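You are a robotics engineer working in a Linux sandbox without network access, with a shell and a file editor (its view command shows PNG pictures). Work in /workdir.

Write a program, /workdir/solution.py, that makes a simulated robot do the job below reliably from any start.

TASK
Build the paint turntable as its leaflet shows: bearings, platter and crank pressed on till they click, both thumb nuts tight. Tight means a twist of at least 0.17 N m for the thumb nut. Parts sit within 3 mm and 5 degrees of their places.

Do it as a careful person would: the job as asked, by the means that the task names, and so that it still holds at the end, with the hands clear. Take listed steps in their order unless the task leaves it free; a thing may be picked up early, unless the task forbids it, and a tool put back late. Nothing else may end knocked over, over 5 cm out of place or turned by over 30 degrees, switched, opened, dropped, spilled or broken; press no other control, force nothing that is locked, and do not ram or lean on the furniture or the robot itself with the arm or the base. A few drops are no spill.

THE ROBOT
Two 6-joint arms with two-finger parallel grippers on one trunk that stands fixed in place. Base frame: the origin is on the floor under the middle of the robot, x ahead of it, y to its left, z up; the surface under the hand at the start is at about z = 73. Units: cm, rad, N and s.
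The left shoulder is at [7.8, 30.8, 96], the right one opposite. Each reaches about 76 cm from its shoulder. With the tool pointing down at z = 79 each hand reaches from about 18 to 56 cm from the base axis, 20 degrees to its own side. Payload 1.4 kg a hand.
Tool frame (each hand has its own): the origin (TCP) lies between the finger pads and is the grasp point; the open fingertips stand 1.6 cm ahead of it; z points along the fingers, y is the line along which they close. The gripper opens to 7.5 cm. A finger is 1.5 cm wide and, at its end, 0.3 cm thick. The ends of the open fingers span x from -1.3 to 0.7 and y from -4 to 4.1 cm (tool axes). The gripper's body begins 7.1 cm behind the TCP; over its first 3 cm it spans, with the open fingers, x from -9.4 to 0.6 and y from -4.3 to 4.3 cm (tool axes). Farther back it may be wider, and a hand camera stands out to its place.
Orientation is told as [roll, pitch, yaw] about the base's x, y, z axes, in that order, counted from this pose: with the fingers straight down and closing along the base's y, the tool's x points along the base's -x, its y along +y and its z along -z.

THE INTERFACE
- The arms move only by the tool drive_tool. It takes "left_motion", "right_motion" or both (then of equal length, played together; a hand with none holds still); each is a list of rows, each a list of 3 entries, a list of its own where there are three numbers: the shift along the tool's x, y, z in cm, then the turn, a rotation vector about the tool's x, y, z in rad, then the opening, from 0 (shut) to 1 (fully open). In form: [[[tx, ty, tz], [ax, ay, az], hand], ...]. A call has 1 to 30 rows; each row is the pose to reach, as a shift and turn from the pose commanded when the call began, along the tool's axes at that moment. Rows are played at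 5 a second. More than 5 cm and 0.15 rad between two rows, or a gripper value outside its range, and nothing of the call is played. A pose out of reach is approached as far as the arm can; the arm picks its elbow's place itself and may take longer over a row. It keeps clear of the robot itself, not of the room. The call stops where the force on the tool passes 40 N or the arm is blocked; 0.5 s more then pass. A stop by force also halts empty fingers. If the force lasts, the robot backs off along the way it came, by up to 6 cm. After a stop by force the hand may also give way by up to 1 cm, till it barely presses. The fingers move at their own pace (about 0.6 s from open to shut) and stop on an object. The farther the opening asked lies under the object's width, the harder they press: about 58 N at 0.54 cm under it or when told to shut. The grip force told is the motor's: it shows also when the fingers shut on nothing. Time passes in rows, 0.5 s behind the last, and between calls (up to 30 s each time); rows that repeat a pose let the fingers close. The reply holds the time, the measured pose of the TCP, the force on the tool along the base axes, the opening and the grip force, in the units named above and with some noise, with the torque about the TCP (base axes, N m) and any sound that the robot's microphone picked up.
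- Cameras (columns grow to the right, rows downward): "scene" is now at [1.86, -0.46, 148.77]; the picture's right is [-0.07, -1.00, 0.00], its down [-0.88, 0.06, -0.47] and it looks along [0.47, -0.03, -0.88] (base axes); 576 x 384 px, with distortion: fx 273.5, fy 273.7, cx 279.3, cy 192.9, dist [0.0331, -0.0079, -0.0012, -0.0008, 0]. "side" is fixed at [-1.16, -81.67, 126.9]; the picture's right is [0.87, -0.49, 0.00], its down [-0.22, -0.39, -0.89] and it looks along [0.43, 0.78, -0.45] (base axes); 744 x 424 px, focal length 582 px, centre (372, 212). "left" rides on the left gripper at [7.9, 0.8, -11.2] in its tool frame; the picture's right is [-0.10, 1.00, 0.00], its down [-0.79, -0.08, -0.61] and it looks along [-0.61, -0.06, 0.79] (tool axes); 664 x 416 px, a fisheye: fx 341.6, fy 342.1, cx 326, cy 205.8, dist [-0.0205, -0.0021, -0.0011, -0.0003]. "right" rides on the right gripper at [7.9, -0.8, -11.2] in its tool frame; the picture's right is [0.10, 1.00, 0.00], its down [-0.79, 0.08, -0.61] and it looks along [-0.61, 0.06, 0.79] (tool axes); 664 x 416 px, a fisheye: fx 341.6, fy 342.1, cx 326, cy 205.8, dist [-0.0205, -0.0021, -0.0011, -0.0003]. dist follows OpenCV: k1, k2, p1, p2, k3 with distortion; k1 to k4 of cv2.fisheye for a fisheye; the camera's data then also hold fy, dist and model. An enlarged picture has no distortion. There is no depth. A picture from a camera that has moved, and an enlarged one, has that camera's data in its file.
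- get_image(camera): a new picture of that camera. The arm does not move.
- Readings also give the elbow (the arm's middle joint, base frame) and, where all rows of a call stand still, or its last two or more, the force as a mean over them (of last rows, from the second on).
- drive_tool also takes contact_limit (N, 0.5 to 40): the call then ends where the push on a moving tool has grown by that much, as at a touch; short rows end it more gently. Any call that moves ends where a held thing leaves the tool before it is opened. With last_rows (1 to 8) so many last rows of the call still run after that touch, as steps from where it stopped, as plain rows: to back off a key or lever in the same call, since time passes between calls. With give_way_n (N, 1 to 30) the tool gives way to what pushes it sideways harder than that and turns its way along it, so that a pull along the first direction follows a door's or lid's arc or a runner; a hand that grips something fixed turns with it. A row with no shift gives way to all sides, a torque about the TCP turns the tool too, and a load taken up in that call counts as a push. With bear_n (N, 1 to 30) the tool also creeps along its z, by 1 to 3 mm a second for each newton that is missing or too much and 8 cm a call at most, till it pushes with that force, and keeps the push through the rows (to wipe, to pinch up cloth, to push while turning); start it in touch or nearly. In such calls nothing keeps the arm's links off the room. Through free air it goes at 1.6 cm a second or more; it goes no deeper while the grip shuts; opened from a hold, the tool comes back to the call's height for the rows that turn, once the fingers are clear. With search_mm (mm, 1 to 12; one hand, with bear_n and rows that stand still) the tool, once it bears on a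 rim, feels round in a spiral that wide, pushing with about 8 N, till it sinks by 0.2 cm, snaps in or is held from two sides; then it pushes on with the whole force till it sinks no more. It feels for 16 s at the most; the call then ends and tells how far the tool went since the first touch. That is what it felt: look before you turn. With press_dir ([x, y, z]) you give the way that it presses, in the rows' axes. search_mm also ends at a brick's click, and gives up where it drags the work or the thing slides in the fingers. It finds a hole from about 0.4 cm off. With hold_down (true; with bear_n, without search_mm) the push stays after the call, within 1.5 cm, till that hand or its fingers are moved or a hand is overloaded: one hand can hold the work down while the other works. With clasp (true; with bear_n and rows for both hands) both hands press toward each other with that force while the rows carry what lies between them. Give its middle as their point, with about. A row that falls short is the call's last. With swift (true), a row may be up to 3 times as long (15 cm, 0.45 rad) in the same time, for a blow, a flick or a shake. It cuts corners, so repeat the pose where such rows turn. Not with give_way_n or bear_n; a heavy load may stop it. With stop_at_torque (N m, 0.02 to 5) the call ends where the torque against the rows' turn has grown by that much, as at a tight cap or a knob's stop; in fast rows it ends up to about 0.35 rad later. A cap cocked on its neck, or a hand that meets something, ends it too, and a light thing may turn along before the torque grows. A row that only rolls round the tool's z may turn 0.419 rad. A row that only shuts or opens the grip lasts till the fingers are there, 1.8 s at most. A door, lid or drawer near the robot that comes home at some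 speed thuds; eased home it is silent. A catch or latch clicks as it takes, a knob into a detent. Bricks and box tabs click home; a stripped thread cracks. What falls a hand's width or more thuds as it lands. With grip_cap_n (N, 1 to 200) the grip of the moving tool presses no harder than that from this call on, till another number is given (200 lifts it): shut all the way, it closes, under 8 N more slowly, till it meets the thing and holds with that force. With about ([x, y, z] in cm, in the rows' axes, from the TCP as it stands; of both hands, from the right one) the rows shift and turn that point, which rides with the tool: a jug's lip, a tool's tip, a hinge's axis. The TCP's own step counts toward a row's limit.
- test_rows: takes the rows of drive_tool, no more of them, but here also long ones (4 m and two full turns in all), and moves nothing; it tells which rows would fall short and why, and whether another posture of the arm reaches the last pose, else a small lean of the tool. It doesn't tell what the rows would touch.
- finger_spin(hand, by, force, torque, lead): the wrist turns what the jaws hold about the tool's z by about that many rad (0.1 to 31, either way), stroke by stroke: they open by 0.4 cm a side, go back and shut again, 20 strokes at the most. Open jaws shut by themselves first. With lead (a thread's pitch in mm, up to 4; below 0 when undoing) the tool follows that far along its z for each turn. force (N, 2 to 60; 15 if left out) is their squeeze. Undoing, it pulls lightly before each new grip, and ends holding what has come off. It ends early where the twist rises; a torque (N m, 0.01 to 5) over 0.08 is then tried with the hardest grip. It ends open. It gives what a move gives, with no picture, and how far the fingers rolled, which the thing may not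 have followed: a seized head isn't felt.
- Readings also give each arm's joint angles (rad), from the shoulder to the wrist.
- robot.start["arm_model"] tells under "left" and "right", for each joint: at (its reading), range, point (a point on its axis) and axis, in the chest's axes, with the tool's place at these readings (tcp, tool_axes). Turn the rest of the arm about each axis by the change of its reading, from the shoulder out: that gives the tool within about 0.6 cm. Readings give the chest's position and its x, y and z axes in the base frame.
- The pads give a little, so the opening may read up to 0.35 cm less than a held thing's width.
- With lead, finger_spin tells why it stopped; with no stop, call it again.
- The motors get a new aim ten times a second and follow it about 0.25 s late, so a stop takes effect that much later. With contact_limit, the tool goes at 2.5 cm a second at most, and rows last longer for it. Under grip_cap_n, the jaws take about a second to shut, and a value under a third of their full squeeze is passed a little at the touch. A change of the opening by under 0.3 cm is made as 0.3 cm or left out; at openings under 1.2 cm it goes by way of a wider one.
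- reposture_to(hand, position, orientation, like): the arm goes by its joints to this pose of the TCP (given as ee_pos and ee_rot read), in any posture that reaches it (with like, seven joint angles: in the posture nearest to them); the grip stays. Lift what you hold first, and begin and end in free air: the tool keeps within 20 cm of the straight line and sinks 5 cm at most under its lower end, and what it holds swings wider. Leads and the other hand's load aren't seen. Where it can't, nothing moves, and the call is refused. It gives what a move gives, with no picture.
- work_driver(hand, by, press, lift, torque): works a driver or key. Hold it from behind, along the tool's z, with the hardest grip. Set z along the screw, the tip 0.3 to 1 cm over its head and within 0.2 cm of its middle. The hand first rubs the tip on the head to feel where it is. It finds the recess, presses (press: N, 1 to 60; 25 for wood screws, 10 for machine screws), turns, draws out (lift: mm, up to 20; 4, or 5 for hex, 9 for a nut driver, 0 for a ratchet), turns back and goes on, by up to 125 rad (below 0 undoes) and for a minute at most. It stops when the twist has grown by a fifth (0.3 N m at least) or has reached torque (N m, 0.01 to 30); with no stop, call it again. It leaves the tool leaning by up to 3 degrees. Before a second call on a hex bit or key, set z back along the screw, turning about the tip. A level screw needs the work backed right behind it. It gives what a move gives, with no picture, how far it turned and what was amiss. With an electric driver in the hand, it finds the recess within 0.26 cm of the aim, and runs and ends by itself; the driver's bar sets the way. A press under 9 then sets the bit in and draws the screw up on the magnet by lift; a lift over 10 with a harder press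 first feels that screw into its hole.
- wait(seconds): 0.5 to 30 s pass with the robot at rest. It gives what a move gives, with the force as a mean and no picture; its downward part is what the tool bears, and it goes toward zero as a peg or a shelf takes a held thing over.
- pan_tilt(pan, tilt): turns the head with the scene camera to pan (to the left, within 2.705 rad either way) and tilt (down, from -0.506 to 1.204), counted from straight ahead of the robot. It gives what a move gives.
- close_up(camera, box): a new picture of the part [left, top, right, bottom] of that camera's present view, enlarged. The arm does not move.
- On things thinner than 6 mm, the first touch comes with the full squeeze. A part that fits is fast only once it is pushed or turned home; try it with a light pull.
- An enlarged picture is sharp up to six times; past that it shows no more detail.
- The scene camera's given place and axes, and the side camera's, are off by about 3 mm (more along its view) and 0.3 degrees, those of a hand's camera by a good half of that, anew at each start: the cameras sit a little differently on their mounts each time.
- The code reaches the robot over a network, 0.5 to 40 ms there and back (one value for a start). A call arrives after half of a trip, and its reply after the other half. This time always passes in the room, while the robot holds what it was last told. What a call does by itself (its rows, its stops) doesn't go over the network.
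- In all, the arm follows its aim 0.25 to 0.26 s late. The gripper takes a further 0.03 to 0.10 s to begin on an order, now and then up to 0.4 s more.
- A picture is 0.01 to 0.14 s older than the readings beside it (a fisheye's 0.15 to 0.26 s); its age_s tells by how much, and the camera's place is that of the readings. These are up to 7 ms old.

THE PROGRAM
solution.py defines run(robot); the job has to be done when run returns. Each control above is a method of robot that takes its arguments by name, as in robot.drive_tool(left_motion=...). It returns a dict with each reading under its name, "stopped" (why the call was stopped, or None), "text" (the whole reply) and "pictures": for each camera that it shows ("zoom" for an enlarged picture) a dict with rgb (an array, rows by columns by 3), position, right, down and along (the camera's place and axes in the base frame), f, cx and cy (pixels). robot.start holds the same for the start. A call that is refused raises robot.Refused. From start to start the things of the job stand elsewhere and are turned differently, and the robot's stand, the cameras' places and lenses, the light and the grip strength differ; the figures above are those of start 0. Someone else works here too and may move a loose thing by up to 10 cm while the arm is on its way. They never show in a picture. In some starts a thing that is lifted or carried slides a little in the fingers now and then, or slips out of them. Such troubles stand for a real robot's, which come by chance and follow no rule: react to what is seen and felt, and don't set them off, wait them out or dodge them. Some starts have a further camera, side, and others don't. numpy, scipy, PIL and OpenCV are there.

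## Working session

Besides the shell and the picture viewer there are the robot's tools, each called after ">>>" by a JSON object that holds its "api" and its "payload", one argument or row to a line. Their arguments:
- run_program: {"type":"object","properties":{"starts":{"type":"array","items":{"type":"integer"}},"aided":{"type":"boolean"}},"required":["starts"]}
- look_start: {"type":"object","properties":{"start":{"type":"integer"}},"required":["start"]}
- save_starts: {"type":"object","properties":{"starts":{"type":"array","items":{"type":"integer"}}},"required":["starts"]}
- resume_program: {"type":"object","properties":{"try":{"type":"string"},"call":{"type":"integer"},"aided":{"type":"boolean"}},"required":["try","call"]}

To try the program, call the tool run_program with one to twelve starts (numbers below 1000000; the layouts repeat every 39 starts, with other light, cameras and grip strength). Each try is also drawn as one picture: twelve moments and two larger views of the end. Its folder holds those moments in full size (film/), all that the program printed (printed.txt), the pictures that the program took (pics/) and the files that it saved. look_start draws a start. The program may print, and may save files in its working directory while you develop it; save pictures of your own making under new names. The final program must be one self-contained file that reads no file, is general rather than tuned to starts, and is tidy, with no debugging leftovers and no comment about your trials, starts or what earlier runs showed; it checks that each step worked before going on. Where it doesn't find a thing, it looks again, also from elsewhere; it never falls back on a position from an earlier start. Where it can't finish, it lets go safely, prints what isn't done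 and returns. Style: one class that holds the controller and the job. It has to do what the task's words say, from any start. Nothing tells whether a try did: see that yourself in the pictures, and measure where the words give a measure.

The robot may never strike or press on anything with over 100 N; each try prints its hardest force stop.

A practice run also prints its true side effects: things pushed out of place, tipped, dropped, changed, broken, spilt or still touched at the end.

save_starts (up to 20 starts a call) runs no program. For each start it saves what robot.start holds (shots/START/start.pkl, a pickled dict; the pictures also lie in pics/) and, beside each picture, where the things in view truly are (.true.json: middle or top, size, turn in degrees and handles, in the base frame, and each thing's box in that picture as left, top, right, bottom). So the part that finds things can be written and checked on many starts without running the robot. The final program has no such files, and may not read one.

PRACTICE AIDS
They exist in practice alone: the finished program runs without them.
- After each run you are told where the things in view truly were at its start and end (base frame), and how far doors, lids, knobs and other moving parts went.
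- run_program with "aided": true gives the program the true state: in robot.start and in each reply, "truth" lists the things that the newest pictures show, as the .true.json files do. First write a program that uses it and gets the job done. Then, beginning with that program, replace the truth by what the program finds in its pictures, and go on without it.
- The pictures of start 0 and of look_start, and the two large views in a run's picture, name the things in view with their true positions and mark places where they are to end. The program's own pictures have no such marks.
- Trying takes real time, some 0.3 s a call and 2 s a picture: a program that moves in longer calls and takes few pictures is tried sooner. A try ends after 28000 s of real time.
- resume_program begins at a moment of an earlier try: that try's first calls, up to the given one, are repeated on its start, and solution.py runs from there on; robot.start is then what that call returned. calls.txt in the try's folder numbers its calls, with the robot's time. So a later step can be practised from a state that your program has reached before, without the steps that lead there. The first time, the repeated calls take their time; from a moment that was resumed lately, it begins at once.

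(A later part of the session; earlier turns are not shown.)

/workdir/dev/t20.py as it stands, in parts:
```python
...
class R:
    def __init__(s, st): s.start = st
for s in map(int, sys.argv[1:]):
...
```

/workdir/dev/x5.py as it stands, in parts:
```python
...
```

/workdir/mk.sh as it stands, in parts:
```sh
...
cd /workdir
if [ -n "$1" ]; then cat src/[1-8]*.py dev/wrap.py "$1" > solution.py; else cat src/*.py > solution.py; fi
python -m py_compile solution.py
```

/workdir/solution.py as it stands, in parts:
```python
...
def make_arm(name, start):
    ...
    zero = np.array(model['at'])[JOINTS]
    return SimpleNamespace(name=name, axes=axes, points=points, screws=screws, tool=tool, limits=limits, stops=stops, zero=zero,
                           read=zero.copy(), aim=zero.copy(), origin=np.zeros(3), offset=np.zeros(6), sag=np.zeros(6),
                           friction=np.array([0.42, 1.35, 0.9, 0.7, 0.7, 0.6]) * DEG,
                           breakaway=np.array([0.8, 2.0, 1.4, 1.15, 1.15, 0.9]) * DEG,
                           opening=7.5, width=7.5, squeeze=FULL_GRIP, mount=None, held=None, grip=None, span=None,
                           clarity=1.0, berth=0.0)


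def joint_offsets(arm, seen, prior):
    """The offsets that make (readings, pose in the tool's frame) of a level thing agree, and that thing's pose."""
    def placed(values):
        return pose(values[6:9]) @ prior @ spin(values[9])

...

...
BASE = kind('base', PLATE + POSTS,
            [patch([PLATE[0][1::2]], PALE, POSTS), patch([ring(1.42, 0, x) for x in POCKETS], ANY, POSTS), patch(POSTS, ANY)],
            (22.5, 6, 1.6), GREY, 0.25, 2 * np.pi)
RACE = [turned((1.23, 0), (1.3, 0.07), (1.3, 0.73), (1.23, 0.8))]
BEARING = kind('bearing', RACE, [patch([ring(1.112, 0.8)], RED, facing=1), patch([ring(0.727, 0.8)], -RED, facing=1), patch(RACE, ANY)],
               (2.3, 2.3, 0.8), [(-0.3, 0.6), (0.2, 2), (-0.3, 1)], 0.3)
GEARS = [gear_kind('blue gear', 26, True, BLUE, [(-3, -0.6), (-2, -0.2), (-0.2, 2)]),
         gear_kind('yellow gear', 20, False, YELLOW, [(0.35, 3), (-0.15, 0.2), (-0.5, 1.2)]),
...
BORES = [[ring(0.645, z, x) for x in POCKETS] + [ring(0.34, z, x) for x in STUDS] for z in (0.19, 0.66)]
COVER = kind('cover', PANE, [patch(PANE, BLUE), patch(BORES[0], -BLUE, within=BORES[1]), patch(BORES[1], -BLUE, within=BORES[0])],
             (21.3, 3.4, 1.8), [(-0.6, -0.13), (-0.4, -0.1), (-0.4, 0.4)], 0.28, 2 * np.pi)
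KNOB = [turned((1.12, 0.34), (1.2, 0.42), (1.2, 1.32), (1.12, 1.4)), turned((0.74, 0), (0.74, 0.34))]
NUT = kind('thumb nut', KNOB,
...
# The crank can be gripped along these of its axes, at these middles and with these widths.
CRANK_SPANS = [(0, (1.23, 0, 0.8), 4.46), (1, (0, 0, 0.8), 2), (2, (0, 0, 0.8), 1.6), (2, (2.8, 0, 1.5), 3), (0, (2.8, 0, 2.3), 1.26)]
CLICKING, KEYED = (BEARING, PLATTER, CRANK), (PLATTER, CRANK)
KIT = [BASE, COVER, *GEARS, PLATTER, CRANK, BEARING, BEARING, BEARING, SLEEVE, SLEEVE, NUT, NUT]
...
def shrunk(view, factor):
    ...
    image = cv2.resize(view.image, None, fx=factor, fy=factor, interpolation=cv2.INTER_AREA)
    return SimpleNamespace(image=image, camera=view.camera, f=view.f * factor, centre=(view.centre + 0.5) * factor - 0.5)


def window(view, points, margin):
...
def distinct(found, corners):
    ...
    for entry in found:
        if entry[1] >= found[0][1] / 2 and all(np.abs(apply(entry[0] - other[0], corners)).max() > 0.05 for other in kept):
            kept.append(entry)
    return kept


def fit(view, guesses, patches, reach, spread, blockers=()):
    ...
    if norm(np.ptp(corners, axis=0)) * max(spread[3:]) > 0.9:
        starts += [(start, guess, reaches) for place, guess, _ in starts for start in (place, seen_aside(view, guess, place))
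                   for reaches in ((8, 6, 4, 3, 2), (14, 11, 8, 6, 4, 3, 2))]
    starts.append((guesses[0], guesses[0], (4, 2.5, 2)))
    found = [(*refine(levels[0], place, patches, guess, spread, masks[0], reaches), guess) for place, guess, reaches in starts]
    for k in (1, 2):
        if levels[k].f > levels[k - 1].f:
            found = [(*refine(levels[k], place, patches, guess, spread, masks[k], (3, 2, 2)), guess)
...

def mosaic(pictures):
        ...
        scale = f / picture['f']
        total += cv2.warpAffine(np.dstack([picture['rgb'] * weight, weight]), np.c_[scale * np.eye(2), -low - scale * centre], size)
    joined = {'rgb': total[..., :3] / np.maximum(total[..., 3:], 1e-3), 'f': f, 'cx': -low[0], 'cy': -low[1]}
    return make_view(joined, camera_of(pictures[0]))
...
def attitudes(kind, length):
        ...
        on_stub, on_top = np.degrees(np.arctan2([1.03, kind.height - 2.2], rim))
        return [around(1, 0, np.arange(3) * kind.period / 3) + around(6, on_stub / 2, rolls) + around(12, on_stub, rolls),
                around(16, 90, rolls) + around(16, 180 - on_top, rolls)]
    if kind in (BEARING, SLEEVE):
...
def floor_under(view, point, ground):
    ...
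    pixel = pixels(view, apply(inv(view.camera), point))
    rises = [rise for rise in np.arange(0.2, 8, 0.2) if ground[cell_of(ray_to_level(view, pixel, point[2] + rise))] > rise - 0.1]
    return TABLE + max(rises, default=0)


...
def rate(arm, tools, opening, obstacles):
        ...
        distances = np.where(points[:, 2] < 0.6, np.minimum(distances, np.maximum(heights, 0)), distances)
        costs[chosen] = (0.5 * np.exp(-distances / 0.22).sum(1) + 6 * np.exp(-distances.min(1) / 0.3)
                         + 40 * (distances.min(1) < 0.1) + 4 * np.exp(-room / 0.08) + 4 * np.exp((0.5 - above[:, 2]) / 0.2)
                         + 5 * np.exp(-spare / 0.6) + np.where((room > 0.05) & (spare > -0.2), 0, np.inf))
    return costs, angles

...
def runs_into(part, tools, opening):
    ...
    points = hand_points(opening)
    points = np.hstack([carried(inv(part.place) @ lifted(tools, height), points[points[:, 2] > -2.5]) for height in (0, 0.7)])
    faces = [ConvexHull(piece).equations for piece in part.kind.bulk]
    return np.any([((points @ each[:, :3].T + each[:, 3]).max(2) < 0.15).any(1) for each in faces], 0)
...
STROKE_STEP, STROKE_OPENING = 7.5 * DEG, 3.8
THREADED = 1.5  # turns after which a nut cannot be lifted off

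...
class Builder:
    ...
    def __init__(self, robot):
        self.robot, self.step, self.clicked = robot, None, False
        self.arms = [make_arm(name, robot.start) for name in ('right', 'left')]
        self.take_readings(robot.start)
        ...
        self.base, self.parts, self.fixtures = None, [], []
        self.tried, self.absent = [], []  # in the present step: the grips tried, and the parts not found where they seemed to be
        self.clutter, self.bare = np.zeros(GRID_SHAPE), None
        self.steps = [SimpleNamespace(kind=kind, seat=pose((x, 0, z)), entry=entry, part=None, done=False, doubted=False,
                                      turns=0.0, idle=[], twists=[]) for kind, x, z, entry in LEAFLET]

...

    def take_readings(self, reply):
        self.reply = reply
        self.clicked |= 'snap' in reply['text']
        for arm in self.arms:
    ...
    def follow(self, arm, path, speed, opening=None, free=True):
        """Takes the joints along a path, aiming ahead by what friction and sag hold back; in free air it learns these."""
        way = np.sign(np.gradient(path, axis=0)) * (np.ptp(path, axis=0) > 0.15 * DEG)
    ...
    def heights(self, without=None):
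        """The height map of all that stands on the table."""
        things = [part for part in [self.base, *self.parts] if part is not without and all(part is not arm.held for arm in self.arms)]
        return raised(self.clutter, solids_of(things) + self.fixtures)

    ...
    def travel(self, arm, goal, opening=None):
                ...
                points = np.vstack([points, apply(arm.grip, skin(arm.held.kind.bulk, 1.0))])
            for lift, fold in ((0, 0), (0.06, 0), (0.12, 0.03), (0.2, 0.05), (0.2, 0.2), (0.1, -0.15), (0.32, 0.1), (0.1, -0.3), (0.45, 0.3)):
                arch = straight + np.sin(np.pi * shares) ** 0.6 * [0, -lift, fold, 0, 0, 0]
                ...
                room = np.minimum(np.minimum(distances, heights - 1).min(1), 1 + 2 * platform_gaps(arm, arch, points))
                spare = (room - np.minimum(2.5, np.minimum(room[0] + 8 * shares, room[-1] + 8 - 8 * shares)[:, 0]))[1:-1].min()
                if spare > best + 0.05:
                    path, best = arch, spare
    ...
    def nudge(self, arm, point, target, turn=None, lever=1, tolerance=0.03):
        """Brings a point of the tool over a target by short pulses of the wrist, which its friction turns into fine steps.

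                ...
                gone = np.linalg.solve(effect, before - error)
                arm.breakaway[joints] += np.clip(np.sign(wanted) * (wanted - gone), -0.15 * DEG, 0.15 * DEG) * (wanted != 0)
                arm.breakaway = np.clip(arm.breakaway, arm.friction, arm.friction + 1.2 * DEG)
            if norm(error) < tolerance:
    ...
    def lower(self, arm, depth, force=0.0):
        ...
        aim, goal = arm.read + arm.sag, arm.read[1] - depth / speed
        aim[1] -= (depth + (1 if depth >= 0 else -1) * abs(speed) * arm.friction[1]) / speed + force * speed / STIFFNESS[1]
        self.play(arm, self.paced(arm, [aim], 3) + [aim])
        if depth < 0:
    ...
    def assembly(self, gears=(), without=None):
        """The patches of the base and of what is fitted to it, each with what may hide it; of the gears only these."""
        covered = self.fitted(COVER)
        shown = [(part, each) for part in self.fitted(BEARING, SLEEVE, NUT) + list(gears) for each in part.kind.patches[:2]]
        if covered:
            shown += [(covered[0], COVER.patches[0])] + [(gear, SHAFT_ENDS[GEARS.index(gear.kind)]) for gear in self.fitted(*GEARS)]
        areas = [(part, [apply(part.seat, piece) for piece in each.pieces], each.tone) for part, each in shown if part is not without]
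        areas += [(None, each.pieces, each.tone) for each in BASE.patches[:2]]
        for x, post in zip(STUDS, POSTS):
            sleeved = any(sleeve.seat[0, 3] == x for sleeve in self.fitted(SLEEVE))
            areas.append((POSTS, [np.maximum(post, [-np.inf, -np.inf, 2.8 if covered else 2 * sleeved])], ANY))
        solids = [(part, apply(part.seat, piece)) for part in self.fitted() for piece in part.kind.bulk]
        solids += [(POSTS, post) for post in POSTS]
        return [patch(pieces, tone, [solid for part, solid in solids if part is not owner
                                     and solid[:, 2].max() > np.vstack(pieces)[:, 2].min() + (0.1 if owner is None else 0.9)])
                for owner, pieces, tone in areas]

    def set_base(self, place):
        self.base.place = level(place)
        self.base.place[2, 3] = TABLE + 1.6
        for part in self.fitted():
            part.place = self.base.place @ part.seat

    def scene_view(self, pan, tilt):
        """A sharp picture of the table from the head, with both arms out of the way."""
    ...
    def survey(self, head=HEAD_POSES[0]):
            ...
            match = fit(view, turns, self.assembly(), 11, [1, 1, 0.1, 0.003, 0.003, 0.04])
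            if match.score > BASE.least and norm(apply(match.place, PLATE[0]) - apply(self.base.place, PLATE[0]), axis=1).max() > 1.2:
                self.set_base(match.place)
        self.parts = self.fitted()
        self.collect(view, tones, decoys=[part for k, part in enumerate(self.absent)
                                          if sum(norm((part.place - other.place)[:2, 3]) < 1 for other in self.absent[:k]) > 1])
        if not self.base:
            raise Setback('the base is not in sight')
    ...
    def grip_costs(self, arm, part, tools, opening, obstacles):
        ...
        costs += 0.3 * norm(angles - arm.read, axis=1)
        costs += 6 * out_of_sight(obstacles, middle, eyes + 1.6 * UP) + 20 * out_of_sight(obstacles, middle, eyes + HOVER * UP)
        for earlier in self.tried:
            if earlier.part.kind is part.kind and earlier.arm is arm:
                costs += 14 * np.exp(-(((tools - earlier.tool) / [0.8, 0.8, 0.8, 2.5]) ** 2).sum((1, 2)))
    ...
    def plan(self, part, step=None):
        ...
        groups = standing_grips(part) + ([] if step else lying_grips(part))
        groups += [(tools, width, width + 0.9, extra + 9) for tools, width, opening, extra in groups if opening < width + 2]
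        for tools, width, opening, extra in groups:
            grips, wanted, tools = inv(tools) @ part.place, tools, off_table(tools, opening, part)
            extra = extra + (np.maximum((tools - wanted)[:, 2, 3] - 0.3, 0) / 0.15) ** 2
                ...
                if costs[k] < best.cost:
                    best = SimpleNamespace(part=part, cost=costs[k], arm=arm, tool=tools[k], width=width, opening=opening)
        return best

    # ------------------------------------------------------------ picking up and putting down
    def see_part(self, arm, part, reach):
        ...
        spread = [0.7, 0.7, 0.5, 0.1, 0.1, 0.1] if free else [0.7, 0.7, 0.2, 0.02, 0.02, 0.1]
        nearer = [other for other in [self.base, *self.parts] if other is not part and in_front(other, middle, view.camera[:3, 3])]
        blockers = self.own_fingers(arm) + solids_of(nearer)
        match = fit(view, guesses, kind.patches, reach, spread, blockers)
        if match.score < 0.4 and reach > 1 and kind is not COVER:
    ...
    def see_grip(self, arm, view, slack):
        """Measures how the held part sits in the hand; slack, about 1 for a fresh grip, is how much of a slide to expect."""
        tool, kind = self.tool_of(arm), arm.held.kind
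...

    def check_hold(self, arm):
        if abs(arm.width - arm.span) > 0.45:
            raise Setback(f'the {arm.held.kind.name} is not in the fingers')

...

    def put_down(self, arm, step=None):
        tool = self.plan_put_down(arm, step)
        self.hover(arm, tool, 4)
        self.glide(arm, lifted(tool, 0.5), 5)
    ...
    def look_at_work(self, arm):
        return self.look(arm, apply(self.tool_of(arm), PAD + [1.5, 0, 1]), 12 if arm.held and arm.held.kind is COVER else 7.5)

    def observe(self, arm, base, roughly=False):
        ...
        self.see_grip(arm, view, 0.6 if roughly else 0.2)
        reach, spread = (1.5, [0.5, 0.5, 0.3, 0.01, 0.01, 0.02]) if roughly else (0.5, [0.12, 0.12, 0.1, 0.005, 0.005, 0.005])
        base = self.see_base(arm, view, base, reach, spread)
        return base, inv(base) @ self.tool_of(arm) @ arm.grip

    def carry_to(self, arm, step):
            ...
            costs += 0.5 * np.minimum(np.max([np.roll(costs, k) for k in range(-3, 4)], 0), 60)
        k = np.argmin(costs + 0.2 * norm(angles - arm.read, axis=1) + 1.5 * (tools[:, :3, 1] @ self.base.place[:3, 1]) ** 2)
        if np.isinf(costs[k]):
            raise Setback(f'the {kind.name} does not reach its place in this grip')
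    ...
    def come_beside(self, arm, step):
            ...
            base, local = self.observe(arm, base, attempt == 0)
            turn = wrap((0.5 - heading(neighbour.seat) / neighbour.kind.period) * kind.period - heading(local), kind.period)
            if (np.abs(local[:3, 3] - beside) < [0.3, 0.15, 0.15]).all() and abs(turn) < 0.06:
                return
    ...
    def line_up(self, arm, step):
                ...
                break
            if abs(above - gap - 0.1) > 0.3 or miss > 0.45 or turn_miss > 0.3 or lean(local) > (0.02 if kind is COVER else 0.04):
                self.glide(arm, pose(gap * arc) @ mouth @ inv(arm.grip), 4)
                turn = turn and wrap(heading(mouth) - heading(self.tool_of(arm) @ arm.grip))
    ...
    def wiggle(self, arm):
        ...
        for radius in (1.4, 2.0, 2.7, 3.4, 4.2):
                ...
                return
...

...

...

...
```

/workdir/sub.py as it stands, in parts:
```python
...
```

```bash
cd /workdir && cp -r src dev/src_pre_tidy && cat > _e.py <<'E'
from sub import *
cut('10',"    return SimpleNamespace(name=name, axes=axes","\n\n\ndef joint_offsets",'''    return SimpleNamespace(
        name=name, axes=axes, points=points, screws=screws, tool=tool, limits=limits, stops=stops, zero=zero,
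        read=zero.copy(), aim=zero.copy(),  # the joints' last readings and last command
        origin=np.zeros(3), offset=np.zeros(6), mount=None,  # the calibration of the arm and of its camera
        sag=np.zeros(6), friction=np.array([0.42, 1.35, 0.9, 0.7, 0.7, 0.6]) * DEG,  # how far the joints trail
        breakaway=np.array([0.8, 2.0, 1.4, 1.15, 1.15, 0.9]) * DEG,  # the least pulse that moves them
        opening=7.5, width=7.5, squeeze=FULL_GRIP,  # the fingers' command, reading and force cap
        held=None, grip=None, span=None, clarity=1.0,  # the held part, its pose in the tool, width and last score
        berth=0.0)  # extra room to leave to the robot's own platform''')
sub('25','''            [patch([PLATE[0][1::2]], PALE, POSTS), patch([ring(1.42, 0, x) for x in POCKETS], ANY, POSTS), patch(POSTS, ANY)],
''','''            [patch([PLATE[0][1::2]], PALE, POSTS), patch([ring(1.42, 0, x) for x in POCKETS], ANY, POSTS),
             patch(POSTS, ANY)],
''')
sub('25','''BEARING = kind('bearing', RACE, [patch([ring(1.112, 0.8)], RED, facing=1), patch([ring(0.727, 0.8)], -RED, facing=1), patch(RACE, ANY)],
''','''BEARING = kind('bearing', RACE,
               [patch([ring(1.112, 0.8)], RED, facing=1), patch([ring(0.727, 0.8)], -RED, facing=1), patch(RACE, ANY)],
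''')
sub('25','''COVER = kind('cover', PANE, [patch(PANE, BLUE), patch(BORES[0], -BLUE, within=BORES[1]), patch(BORES[1], -BLUE, within=BORES[0])],
''','''COVER = kind('cover', PANE,
             [patch(PANE, BLUE), patch(BORES[0], -BLUE, within=BORES[1]), patch(BORES[1], -BLUE, within=BORES[0])],
''')
sub('25','''(2, (0, 0, 0.8), 1.6), (2, (2.8, 0, 1.5), 3), (0, (2.8, 0, 2.3), 1.26)]''','''(2, (0, 0, 0.8), 1.6),
               (2, (2.8, 0, 1.5), 3), (0, (2.8, 0, 2.3), 1.26)]''')
sub('30','''    return SimpleNamespace(image=image, camera=view.camera, f=view.f * factor, centre=(view.centre + 0.5) * factor - 0.5)
''','''    return SimpleNamespace(image=image, camera=view.camera, f=view.f * factor,
                           centre=(view.centre + 0.5) * factor - 0.5)
''')
sub('30','''        if entry[1] >= found[0][1] / 2 and all(np.abs(apply(entry[0] - other[0], corners)).max() > 0.05 for other in kept):
''','''        new = all(np.abs(apply(entry[0] - other[0], corners)).max() > 0.05 for other in kept)
        if new and entry[1] >= found[0][1] / 2:
''')
sub('30','''        starts += [(start, guess, reaches) for place, guess, _ in starts for start in (place, seen_aside(view, guess, place))
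''','''        starts += [(start, guess, reaches) for place, guess, _ in starts
                   for start in (place, seen_aside(view, guess, place))
''')
sub('30','''    found = [(*refine(levels[0], place, patches, guess, spread, masks[0], reaches), guess) for place, guess, reaches in starts]
''','''    found = [(*refine(levels[0], place, patches, guess, spread, masks[0], reaches), guess)
             for place, guess, reaches in starts]
''')
sub('30','''        total += cv2.warpAffine(np.dstack([picture['rgb'] * weight, weight]), np.c_[scale * np.eye(2), -low - scale * centre], size)
''','''        placing = np.c_[scale * np.eye(2), -low - scale * centre]
        total += cv2.warpAffine(np.dstack([picture['rgb'] * weight, weight]), placing, size)
''')
sub('35','''        return [around(1, 0, np.arange(3) * kind.period / 3) + around(6, on_stub / 2, rolls) + around(12, on_stub, rolls),
''','''        upright = around(1, 0, np.arange(3) * kind.period / 3)
        return [upright + around(6, on_stub / 2, rolls) + around(12, on_stub, rolls),
''')
sub('35','''    rises = [rise for rise in np.arange(0.2, 8, 0.2) if ground[cell_of(ray_to_level(view, pixel, point[2] + rise))] > rise - 0.1]
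''','''    rises = [rise for rise in np.arange(0.2, 8, 0.2)
             if ground[cell_of(ray_to_level(view, pixel, point[2] + rise))] > rise - 0.1]
''')
cut('40','''        costs[chosen] = (0.5 * np.exp''','''    return costs, angles''','''        nearest = distances.min(1)
        costs[chosen] = (0.5 * np.exp(-distances / 0.22).sum(1) + 6 * np.exp(-nearest / 0.3) + 40 * (nearest < 0.1)
                         + 4 * np.exp(-room / 0.08) + 4 * np.exp((0.5 - above[:, 2]) / 0.2) + 5 * np.exp(-spare / 0.6)
                         + np.where((room > 0.05) & (spare > -0.2), 0, np.inf))
''')
sub('40','''    points = np.hstack([carried(inv(part.place) @ lifted(tools, height), points[points[:, 2] > -2.5]) for height in (0, 0.7)])
''','''    points = points[points[:, 2] > -2.5]
    points = np.hstack([carried(inv(part.place) @ lifted(tools, height), points) for height in (0, 0.7)])
''')
sub('50','''        self.tried, self.absent = [], []  # in the present step: the grips tried, and the parts not found where they seemed to be
''','''        self.tried, self.absent = [], []  # in the present step: the grips tried, and the parts that were not found
''')
sub('50','''entry=entry, part=None, done=False, doubted=False,
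                                      turns=0.0, idle=[], twists=[]) for kind, x, z, entry in LEAFLET]''','''entry=entry, part=None, done=False,
                                      doubted=False, turns=0.0, idle=[], twists=[]) for kind, x, z, entry in LEAFLET]''')
sub('50','''"""Takes the joints along a path, aiming ahead by what friction and sag hold back; in free air it learns these."""''',
 '''"""Takes the joints along a path, aiming ahead by what friction and sag hold back, and learns these if free."""''')
sub('50','''        things = [part for part in [self.base, *self.parts] if part is not without and all(part is not arm.held for arm in self.arms)]
''','''        absent = [without] + [arm.held for arm in self.arms]
        things = [part for part in [self.base, *self.parts] if all(part is not other for other in absent)]
''')
sub('50','''THREADED = 1.5 ''','''# How much the shoulder lifts and the elbow folds halfway through a journey, from no detour to the widest.
ARCHES = [(0, 0), (0.06, 0), (0.12, 0.03), (0.2, 0.05), (0.2, 0.2), (0.1, -0.15), (0.32, 0.1), (0.1, -0.3), (0.45, 0.3)]
THREADED = 1.5 ''')
sub('50','''in ((0, 0), (0.06, 0), (0.12, 0.03), (0.2, 0.05), (0.2, 0.2), (0.1, -0.15), (0.32, 0.1), (0.1, -0.3), (0.45, 0.3)):''','in ARCHES:')
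sub('50','''                spare = (room - np.minimum(2.5, np.minimum(room[0] + 8 * shares, room[-1] + 8 - 8 * shares)[:, 0]))[1:-1].min()
''','''                wanted = np.minimum(2.5, np.minimum(room[0] + 8 * shares, room[-1] + 8 - 8 * shares)[:, 0])
                spare = (room - wanted)[1:-1].min()
''')
sub('50','''Brings a point of the tool over a target by short pulses of the wrist, which its friction turns into fine steps.''','''Brings a point of the tool over a target by pulses of the wrist, which friction turns into fine steps.''')
sub('50','''                arm.breakaway[joints] += np.clip(np.sign(wanted) * (wanted - gone), -0.15 * DEG, 0.15 * DEG) * (wanted != 0)
''','''                arm.breakaway[joints] += np.clip(np.sign(wanted) * (wanted - gone), -0.15 * DEG, 0.15 * DEG)
''')
sub('50','''        aim[1] -= (depth + (1 if depth >= 0 else -1) * abs(speed) * arm.friction[1]) / speed + force * speed / STIFFNESS[1]
''','''        slack = (1 if depth >= 0 else -1) * abs(speed) * arm.friction[1]
        aim[1] -= (depth + slack) / speed + force * speed / STIFFNESS[1]
''')
cut('55','''        covered = self.fitted(COVER)
''','''    def set_base''','''        covered = self.fitted(COVER)
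        shown = [(part, each) for part in self.fitted(BEARING, SLEEVE, NUT) + list(gears)
                 for each in part.kind.patches[:2]]
        if covered:
            shown.append((covered[0], COVER.patches[0]))
            shown += [(gear, SHAFT_ENDS[GEARS.index(gear.kind)]) for gear in self.fitted(*GEARS)]
        areas = [(part, [apply(part.seat, piece) for piece in each.pieces], each.tone)
                 for part, each in shown if part is not without]
        areas += [(None, each.pieces, each.tone) for each in BASE.patches[:2]]
        for x, post in zip(STUDS, POSTS):
            sleeved = any(sleeve.seat[0, 3] == x for sleeve in self.fitted(SLEEVE))
            areas.append((POSTS, [np.maximum(post, [-np.inf, -np.inf, 2.8 if covered else 2 * sleeved])], ANY))
        solids = [(part, apply(part.seat, piece)) for part in self.fitted() for piece in part.kind.bulk]
        solids += [(POSTS, post) for post in POSTS]
        patches = []
        for owner, pieces, tone in areas:
            height = np.vstack(pieces)[:, 2].min() + (0.1 if owner is None else 0.9)
            higher = [solid for part, solid in solids if part is not owner and solid[:, 2].max() > height]
            patches.append(patch(pieces, tone, higher))
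        return patches

''')
sub('55','''            if match.score > BASE.least and norm(apply(match.place, PLATE[0]) - apply(self.base.place, PLATE[0]), axis=1).max() > 1.2:
''','''            moved = norm(apply(match.place, PLATE[0]) - apply(self.base.place, PLATE[0]), axis=1).max()
            if match.score > BASE.least and moved > 1.2:
''')
sub('55','''        self.collect(view, tones, decoys=[part for k, part in enumerate(self.absent)
                                          if sum(norm((part.place - other.place)[:2, 3]) < 1 for other in self.absent[:k]) > 1])
''','''        decoys = [part for k, part in enumerate(self.absent)
                  if sum(norm((part.place - other.place)[:2, 3]) < 1 for other in self.absent[:k]) > 1]
        self.collect(view, tones, decoys=decoys)
''')
sub('60','''        costs += 6 * out_of_sight(obstacles, middle, eyes + 1.6 * UP) + 20 * out_of_sight(obstacles, middle, eyes + HOVER * UP)
''','''        costs += 6 * out_of_sight(obstacles, middle, eyes + 1.6 * UP)
        costs += 20 * out_of_sight(obstacles, middle, eyes + HOVER * UP)
''')
sub('60','''        groups += [(tools, width, width + 0.9, extra + 9) for tools, width, opening, extra in groups if opening < width + 2]
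''','''        groups += [(tools, width, width + 0.9, extra + 9) for tools, width, opening, extra in groups
                   if opening < width + 2]
''')
sub('60','''                    best = SimpleNamespace(part=part, cost=costs[k], arm=arm, tool=tools[k], width=width, opening=opening)
''','''                    best = SimpleNamespace(part=part, cost=costs[k], arm=arm, tool=tools[k], width=width,
                                           opening=opening)
''')
sub('60','''        nearer = [other for other in [self.base, *self.parts] if other is not part and in_front(other, middle, view.camera[:3, 3])]
''','''        nearer = [other for other in [self.base, *self.parts]
                  if other is not part and in_front(other, middle, view.camera[:3, 3])]
''')
sub('60','''Measures how the held part sits in the hand; slack, about 1 for a fresh grip, is how much of a slide to expect.''','''Measures how the held part sits in the hand; slack, 1 for a fresh grip, is how much slide to expect.''')
sub('65','''        return self.look(arm, apply(self.tool_of(arm), PAD + [1.5, 0, 1]), 12 if arm.held and arm.held.kind is COVER else 7.5)
''','''        """A picture of the held part and of what lies under it."""
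        return self.look(arm, apply(self.tool_of(arm), PAD + [1.5, 0, 1]), 12 if arm.held.kind is COVER else 7.5)
''')
sub('65','''        reach, spread = (1.5, [0.5, 0.5, 0.3, 0.01, 0.01, 0.02]) if roughly else (0.5, [0.12, 0.12, 0.1, 0.005, 0.005, 0.005])
        base = self.see_base(arm, view, base, reach, spread)
''','''        spread = [0.5, 0.5, 0.3, 0.01, 0.01, 0.02] if roughly else [0.12, 0.12, 0.1, 0.005, 0.005, 0.005]
        base = self.see_base(arm, view, base, 1.5 if roughly else 0.5, spread)
''')
sub('65','''        k = np.argmin(costs + 0.2 * norm(angles - arm.read, axis=1) + 1.5 * (tools[:, :3, 1] @ self.base.place[:3, 1]) ** 2)
''','''        crosswise = tools[:, :3, 1] @ self.base.place[:3, 1]
        k = np.argmin(costs + 0.2 * norm(angles - arm.read, axis=1) + 1.5 * crosswise ** 2)
''')
sub('65','''            turn = wrap((0.5 - heading(neighbour.seat) / neighbour.kind.period) * kind.period - heading(local), kind.period)
''','''            meshing = (0.5 - heading(neighbour.seat) / neighbour.kind.period) * kind.period
            turn = wrap(meshing - heading(local), kind.period)
''')
sub('65','''            if abs(above - gap - 0.1) > 0.3 or miss > 0.45 or turn_miss > 0.3 or lean(local) > (0.02 if kind is COVER else 0.04):
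''','''            askew = lean(local) > (0.02 if kind is COVER else 0.04)
            if askew or abs(above - gap - 0.1) > 0.3 or miss > 0.45 or turn_miss > 0.3:
''')
sub('70','''        top, centre, turns = self.tool_of(arm)[2, 3], arm.aim, np.arange(10) * np.pi / 4
        for radius in (1.4, 2.0, 2.7, 3.4, 4.2):
            self.play(arm, [centre + np.r_[0, 0, 0, np.cos(turn), np.sin(turn), 0] * radius * DEG for turn in turns] + [centre])
''','''        top, centre = self.tool_of(arm)[2, 3], arm.aim
        circle = np.array([[0, 0, 0, np.cos(turn), np.sin(turn), 0] for turn in np.arange(10) * np.pi / 4])
        for radius in (1.4, 2.0, 2.7, 3.4, 4.2):
            self.play(arm, [*(centre + circle * radius * DEG), centre])
''')
sub('70','''        turns = heading(local) + 12 * DEG * np.arange(-4, 5)
        tools = np.array([base @ pose((step.seat[0, 3], 0, step.entry - 0.5)) @ spin(turn) @ inv(arm.grip) for turn in turns])
''','''        turns, mouth = heading(local) + 12 * DEG * np.arange(-4, 5), base @ pose((step.seat[0, 3], 0, step.entry - 0.5))
        tools = np.array([mouth @ spin(turn) @ inv(arm.grip) for turn in turns])
''')
sub('70','''                if stalled:
                    self.twist_in(arm, base, step, local) if keyed else self.wiggle(arm)
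''','''                if stalled and keyed:
                    self.twist_in(arm, base, step, local)
                elif stalled:
                    self.wiggle(arm)
''')
sub('70','''        self.rise(arm, 2.5)
        if not self.clicked:''','''        self.rise(arm, 3.2 if step.kind is CRANK else 2.5)
        if not self.clicked:''')
sub('75','''                    k = totals.argmin()
                    if totals[k] + self.parked(arm) < best.cost:
                        best = SimpleNamespace(arm=arm, cost=totals[k] + self.parked(arm), holds=holds[runs[k]], angles=angles[runs[k]])
''','''                    cost, chosen = totals.min() + self.parked(arm), runs[totals.argmin()]
                    if cost < best.cost:
                        best = SimpleNamespace(arm=arm, cost=cost, holds=holds[chosen], angles=angles[chosen])
''')
sub('75','''            path, back = (solve_joints(arm, lifted(nut, height) @ plan.holds, plan.angles, arm.offset)[0] for height in (0, 0.8))
''','''            path, back = (solve_joints(arm, lifted(nut, height) @ plan.holds, plan.angles, arm.offset)[0]
                          for height in (0, 0.8))
''')
# docstrings
sub('50','''    def take_readings(self, reply):
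''','''    def take_readings(self, reply):
        """Notes a reply's sounds and readings; the tool's pose tells the joint angles more finely than they are read."""
''')
sub('60','''    def check_hold(self, arm):
''','''    def check_hold(self, arm):
        """Makes sure by the opening that the part is still between the fingers."""
''')
sub('60','''    def put_down(self, arm, step=None):
''','''    def put_down(self, arm, step=None):
        """Sets the held part down on the table and lifts the hand off it."""
''')
sub('80','''    def prepare(self):
''','''    def prepare(self):
        """Finds the kit and calibrates both arms on the base."""
''')
sub('80','''    def carry_out(self, step):
''','''    def carry_out(self, step):
        """Does whatever is left of a step of the leaflet."""
''')
sub('80','''    def build(self):
''','''    def build(self):
        """Works through the leaflet in its order, takes the hands clear and tells how it went."""
''')
sub('80','''except (Setback, self.robot.Refused) as reason:''','''except self.troubles as reason:''')
sub('50','''        self.arms = [make_arm''','''        self.troubles = (Setback, robot.Refused, ValueError, cv2.error)
        self.arms = [make_arm''')
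E
python _e.py && ./mk.sh && awk 'length>120 {print FILENAME":"NR":"length": "$0}' solution.py; grep -n -B3 -A0 '^# ---' solution.py | cut -c1-100 | head -60
```

```text
solution.py:998:121:         """Notes a reply's sounds and readings; the tool's pose tells the joint angles more finely than they are read."""
22-norm = np.linalg.norm
23-
24-
25:# ---------------------------------------------------------------- poses
--
90-    return pose(point) @ spin(yaw) @ pose(turn=(0, np.pi - tilt, 0))
91-
92-
93:# ---------------------------------------------------------------- the arms' kinematics
--
182-
183-    values = least_squares(misses, np.r_[arm.offset, 0, 0, 0, 0], loss='soft_l1', f_scale=2).x
184-    return values[:6], placed(values)
185:# ---------------------------------------------------------------- shapes
--
242-    return np.vstack([finger, finger * [1, -1, 1], BODY_SKIN])
243-
244-
245:# ---------------------------------------------------------------- the kit; each part's origin i
--
335-HEXAGON_END = [turned((0.55, 3.3), (0.55, 4.41), (0.33, 4.68), corners=16)]
336-SHAFT_ENDS = [patch(HEXAGON_END, BLUE), patch([ring(0.59, 3.2)], YELLOW), patch(HEXAGON_END, GRE
337-COVER_REST = [block((-8, 8), (-2.8, 2.8), (-1.2, 0.3))]
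338:# ---------------------------------------------------------------- fitting a shape to a picture
--
576-
577-
578-
579:# ---------------------------------------------------------------- finding the kit on the table
--
767-    return heights, bare
768-
769-
770:# ---------------------------------------------------------------- room for the hand
```

```bash
cd /workdir && python - <<'E'
import glob
from sub import *
sub('50',"Notes a reply's sounds and readings; the tool's pose tells the joint angles more finely than they are read.","Notes a reply's sounds and readings; the tool's pose gives the joint angles finer than they are read.")
for f in sorted(glob.glob('src/*.py')):
    s=open(f).read().strip('\n')+'\n'
    n=int(f[4:6])
    s=('' if n==10 else '\n' if 50<n<90 else '\n\n')+s
    open(f,'w').write(s)
E
./mk.sh && awk 'length>120 {print FILENAME":"NR":"length": "$0}' solution.py; wc solution.py; ./mk.sh dev/x5.py; python dev/t20.py 1 | cut -c1-200; cp -r src dev/src_042; df -h /workdir | tail -1
```

```text
  1983  13315 107002 solution.py
/dev/vda        252G   13G   70G  15% /
Traceback (most recent call last):
  File "/workdir/dev/t20.py", line 7, in <module>
    b = Builder(R(st)); f = f'/workdir/dev/sv{s}.pkl'; t0 = time.time()
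  File "cls", line 20, in __init__
    if plan.cost < 30: break
                          ^^
AttributeError: 'R' object has no attribute 'Refused'
```

```bash
cd /workdir && grep -n "class \|Builder(" dev/load.py dev/t20.py dev/t35.py dev/bench.py; sed -i 's/def __init__(s, st): s.start = st/def __init__(s, st): s.start = st; s.Refused = KeyError/' dev/t20.py; grep -n "def builder" -A12 dev/load.py; python dev/t20.py 1 | cut -c1-200
```

```text
dev/load.py:41:class _U(pickle.Unpickler):
dev/t20.py:3:class R:
dev/t20.py:7:    b = Builder(R(st)); f = f'/workdir/dev/sv{s}.pkl'; t0 = time.time()
43:def builder(path):
44-    b=Builder.__new__(Builder); vars(b).update(_U(open('/workdir/runs/'+path+'.pkl','rb')).load())
45-    for a in b.arms: a.berth=0; a.stops=getattr(a,'stops',a.limits)
46-    b.tried=getattr(b,'tried',[]); b.absent=[]
47-    return b
1: beR6 beR5 beR4 blR9 yeL8 grR3 slL6 sl[l6 w1.6 l0]R3 coR6 thR7/l17n9t40 thR3/r9n17t24 plR5 cr[r17 w3.0 l91][r6 w4.5 l17]R4 14s
```

```bash
cd /workdir && grep -n "def checkpoint" -A10 dev/wrap.py; sed -n 80,120p dev/wrap.py | cut -c1-220
```

```text
100:def checkpoint(b):
101-    d = {k: v for k, v in vars(b).items() if k != 'robot'}
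102-    d['lenses'] = {n: dict(p, rgb=np.zeros(p['rgb'].shape[:2] + (0,), np.uint8)) for n, p in d['lenses'].items()}
103-    _P(open(f'ck{_S.calls:04d}.pkl', 'wb')).dump(d); log('CHECKPOINT', _S.calls)
104-def restore(robot, path):
105-    b = Builder.__new__(Builder); vars(b).update(_U(open(path, 'rb')).load()); b.robot = _Robot(robot); _S.calls = int(path[-8:-4]); return b
106-def truth(b, name, arm=None):
107-    r = b.robot.get_image(camera=(arm or b.arms[0]).name)
108-    for t in r.get('truth') or []:
109-        if name in t['name']: log('TRUTH', {k: v for k, v in t.items() if k not in ('box', 'size')})
110-def where(b, arm, base, tag=''):
        if name == 'inspect': tail = f'seat {a[1].part.seat[2,3]:.2f} base {r[:3,3]} {heading(r)/DEG:.1f} w {a[0].width}'; r0, r = r, None
        if name in ('survey', 'collect'): tail = 'missing ' + ','.join(k.name for k in self.missing()) + (f' base {self.base.place[:3,3]} {heading(self.base.place)/DEG:.1f}' if name == 'survey' else '')
        if name == 'carry_out': checkpoint(self)
        if leaf or name in TAIL: log(head if leaf else '=' + name, '' if r is None or name in ('observe', 'line_up') else '-> ' + _short(r), tail)
        return r0 if name == 'inspect' else r
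    setattr(Builder, name, g)
LEAF = {'glide', 'nudge', 'travel', 'lower', 'push', 'sink', 'observe', 'plan_strokes', 'twist_on', 'wiggle', 'inspect', 'plan_put_down', 'anchor'}
TAIL = {'calibrate', 'survey', 'collect', 'close_in'}
QUIET = set('take_readings tool_of speeds_of play paced follow path_through obstacles heights pushing look assembly set_base check_hold look_at_work see_grip see_base see_part rise scene_view loose fitted relax settle pa
_print = print
def print(*a, **k):
    if 'file' not in k: log('PRINT', *a); a = (f'[{_S.calls}]',) + a
    _print(*a, **k)
for _n in list(vars(Builder)):
    if not _n.startswith('_') and _n not in QUIET and callable(getattr(Builder, _n)): _trace(_n)
_KINDS = {k.name: k for k in KIT}
class _P(pickle.Pickler):
    def persistent_id(s, o): return o.name if any(o is k for k in KIT) else None
class _U(pickle.Unpickler):
    def persistent_load(s, n): return _KINDS[n]
def checkpoint(b):
    d = {k: v for k, v in vars(b).items() if k != 'robot'}
    d['lenses'] = {n: dict(p, rgb=np.zeros(p['rgb'].shape[:2] + (0,), np.uint8)) for n, p in d['lenses'].items()}
    _P(open(f'ck{_S.calls:04d}.pkl', 'wb')).dump(d); log('CHECKPOINT', _S.calls)
def restore(robot, path):
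    b = Builder.__new__(Builder); vars(b).update(_U(open(path, 'rb')).load()); b.robot = _Robot(robot); _S.calls = int(path[-8:-4]); return b
def truth(b, name, arm=None):
    r = b.robot.get_image(camera=(arm or b.arms[0]).name)
    for t in r.get('truth') or []:
        if name in t['name']: log('TRUTH', {k: v for k, v in t.items() if k not in ('box', 'size')})
def where(b, arm, base, tag=''):
    t = b.tool_of(arm); l = inv(base) @ t
    log(tag, 'tip', apply(l, [0, 0, 1.6]), 'lean', round(180 - lean(l) / DEG, 1), 'F', b.reply[arm.name + '_wrist_force'], 'T', b.reply[arm.name + '_wrist_torque'], 'w', arm.width, 'aim-read', (arm.aim - arm.read) / DEG)
def side(b, point, r=4.0, cam='side'):
    p = b.lenses[cam]; c = apply(inv(camera_of(p)), point); u = np.array([p['cx'], p['cy']]) + p['f'] * c[:2] / c[2]; h = r * p['f'] / c[2]
    z = b.robot.close_up(camera=cam, box=[int(u[0] - 1.5 * h), int(u[1] - h), int(u[0] + 1.5 * h), int(u[1] + h)])['pictures']['zoom']
    cv2.imwrite(f's{_S.calls:03d}.jpg', _gam(z['rgb'])[..., ::-1])
def check(b, arm, base, step):
    v = b.look_at_work(arm); keep = arm.grip.copy(), b.base.place.copy()
    b.see_grip(arm, v, 0.2); base = b.see_base(arm, v, base, 0.4, [0.1, 0.1, 0.1, 0.005, 0.005, 0.005])
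    l = inv(base) @ b.tool_of(arm) @ arm.grip; d = l[:3, 3] - [step.seat[0, 3], 0, 0]; ray = (inv(base) @ v.camera)[:3, 3] - l[:3, 3]; ray /= norm(ray)
```

```bash
cd /workdir && sed -i "s/if k != 'robot'}/if k not in ('robot', 'troubles')}/" dev/wrap.py && ./mk.sh dev/x5.py && echo ok
```

```text
ok
```

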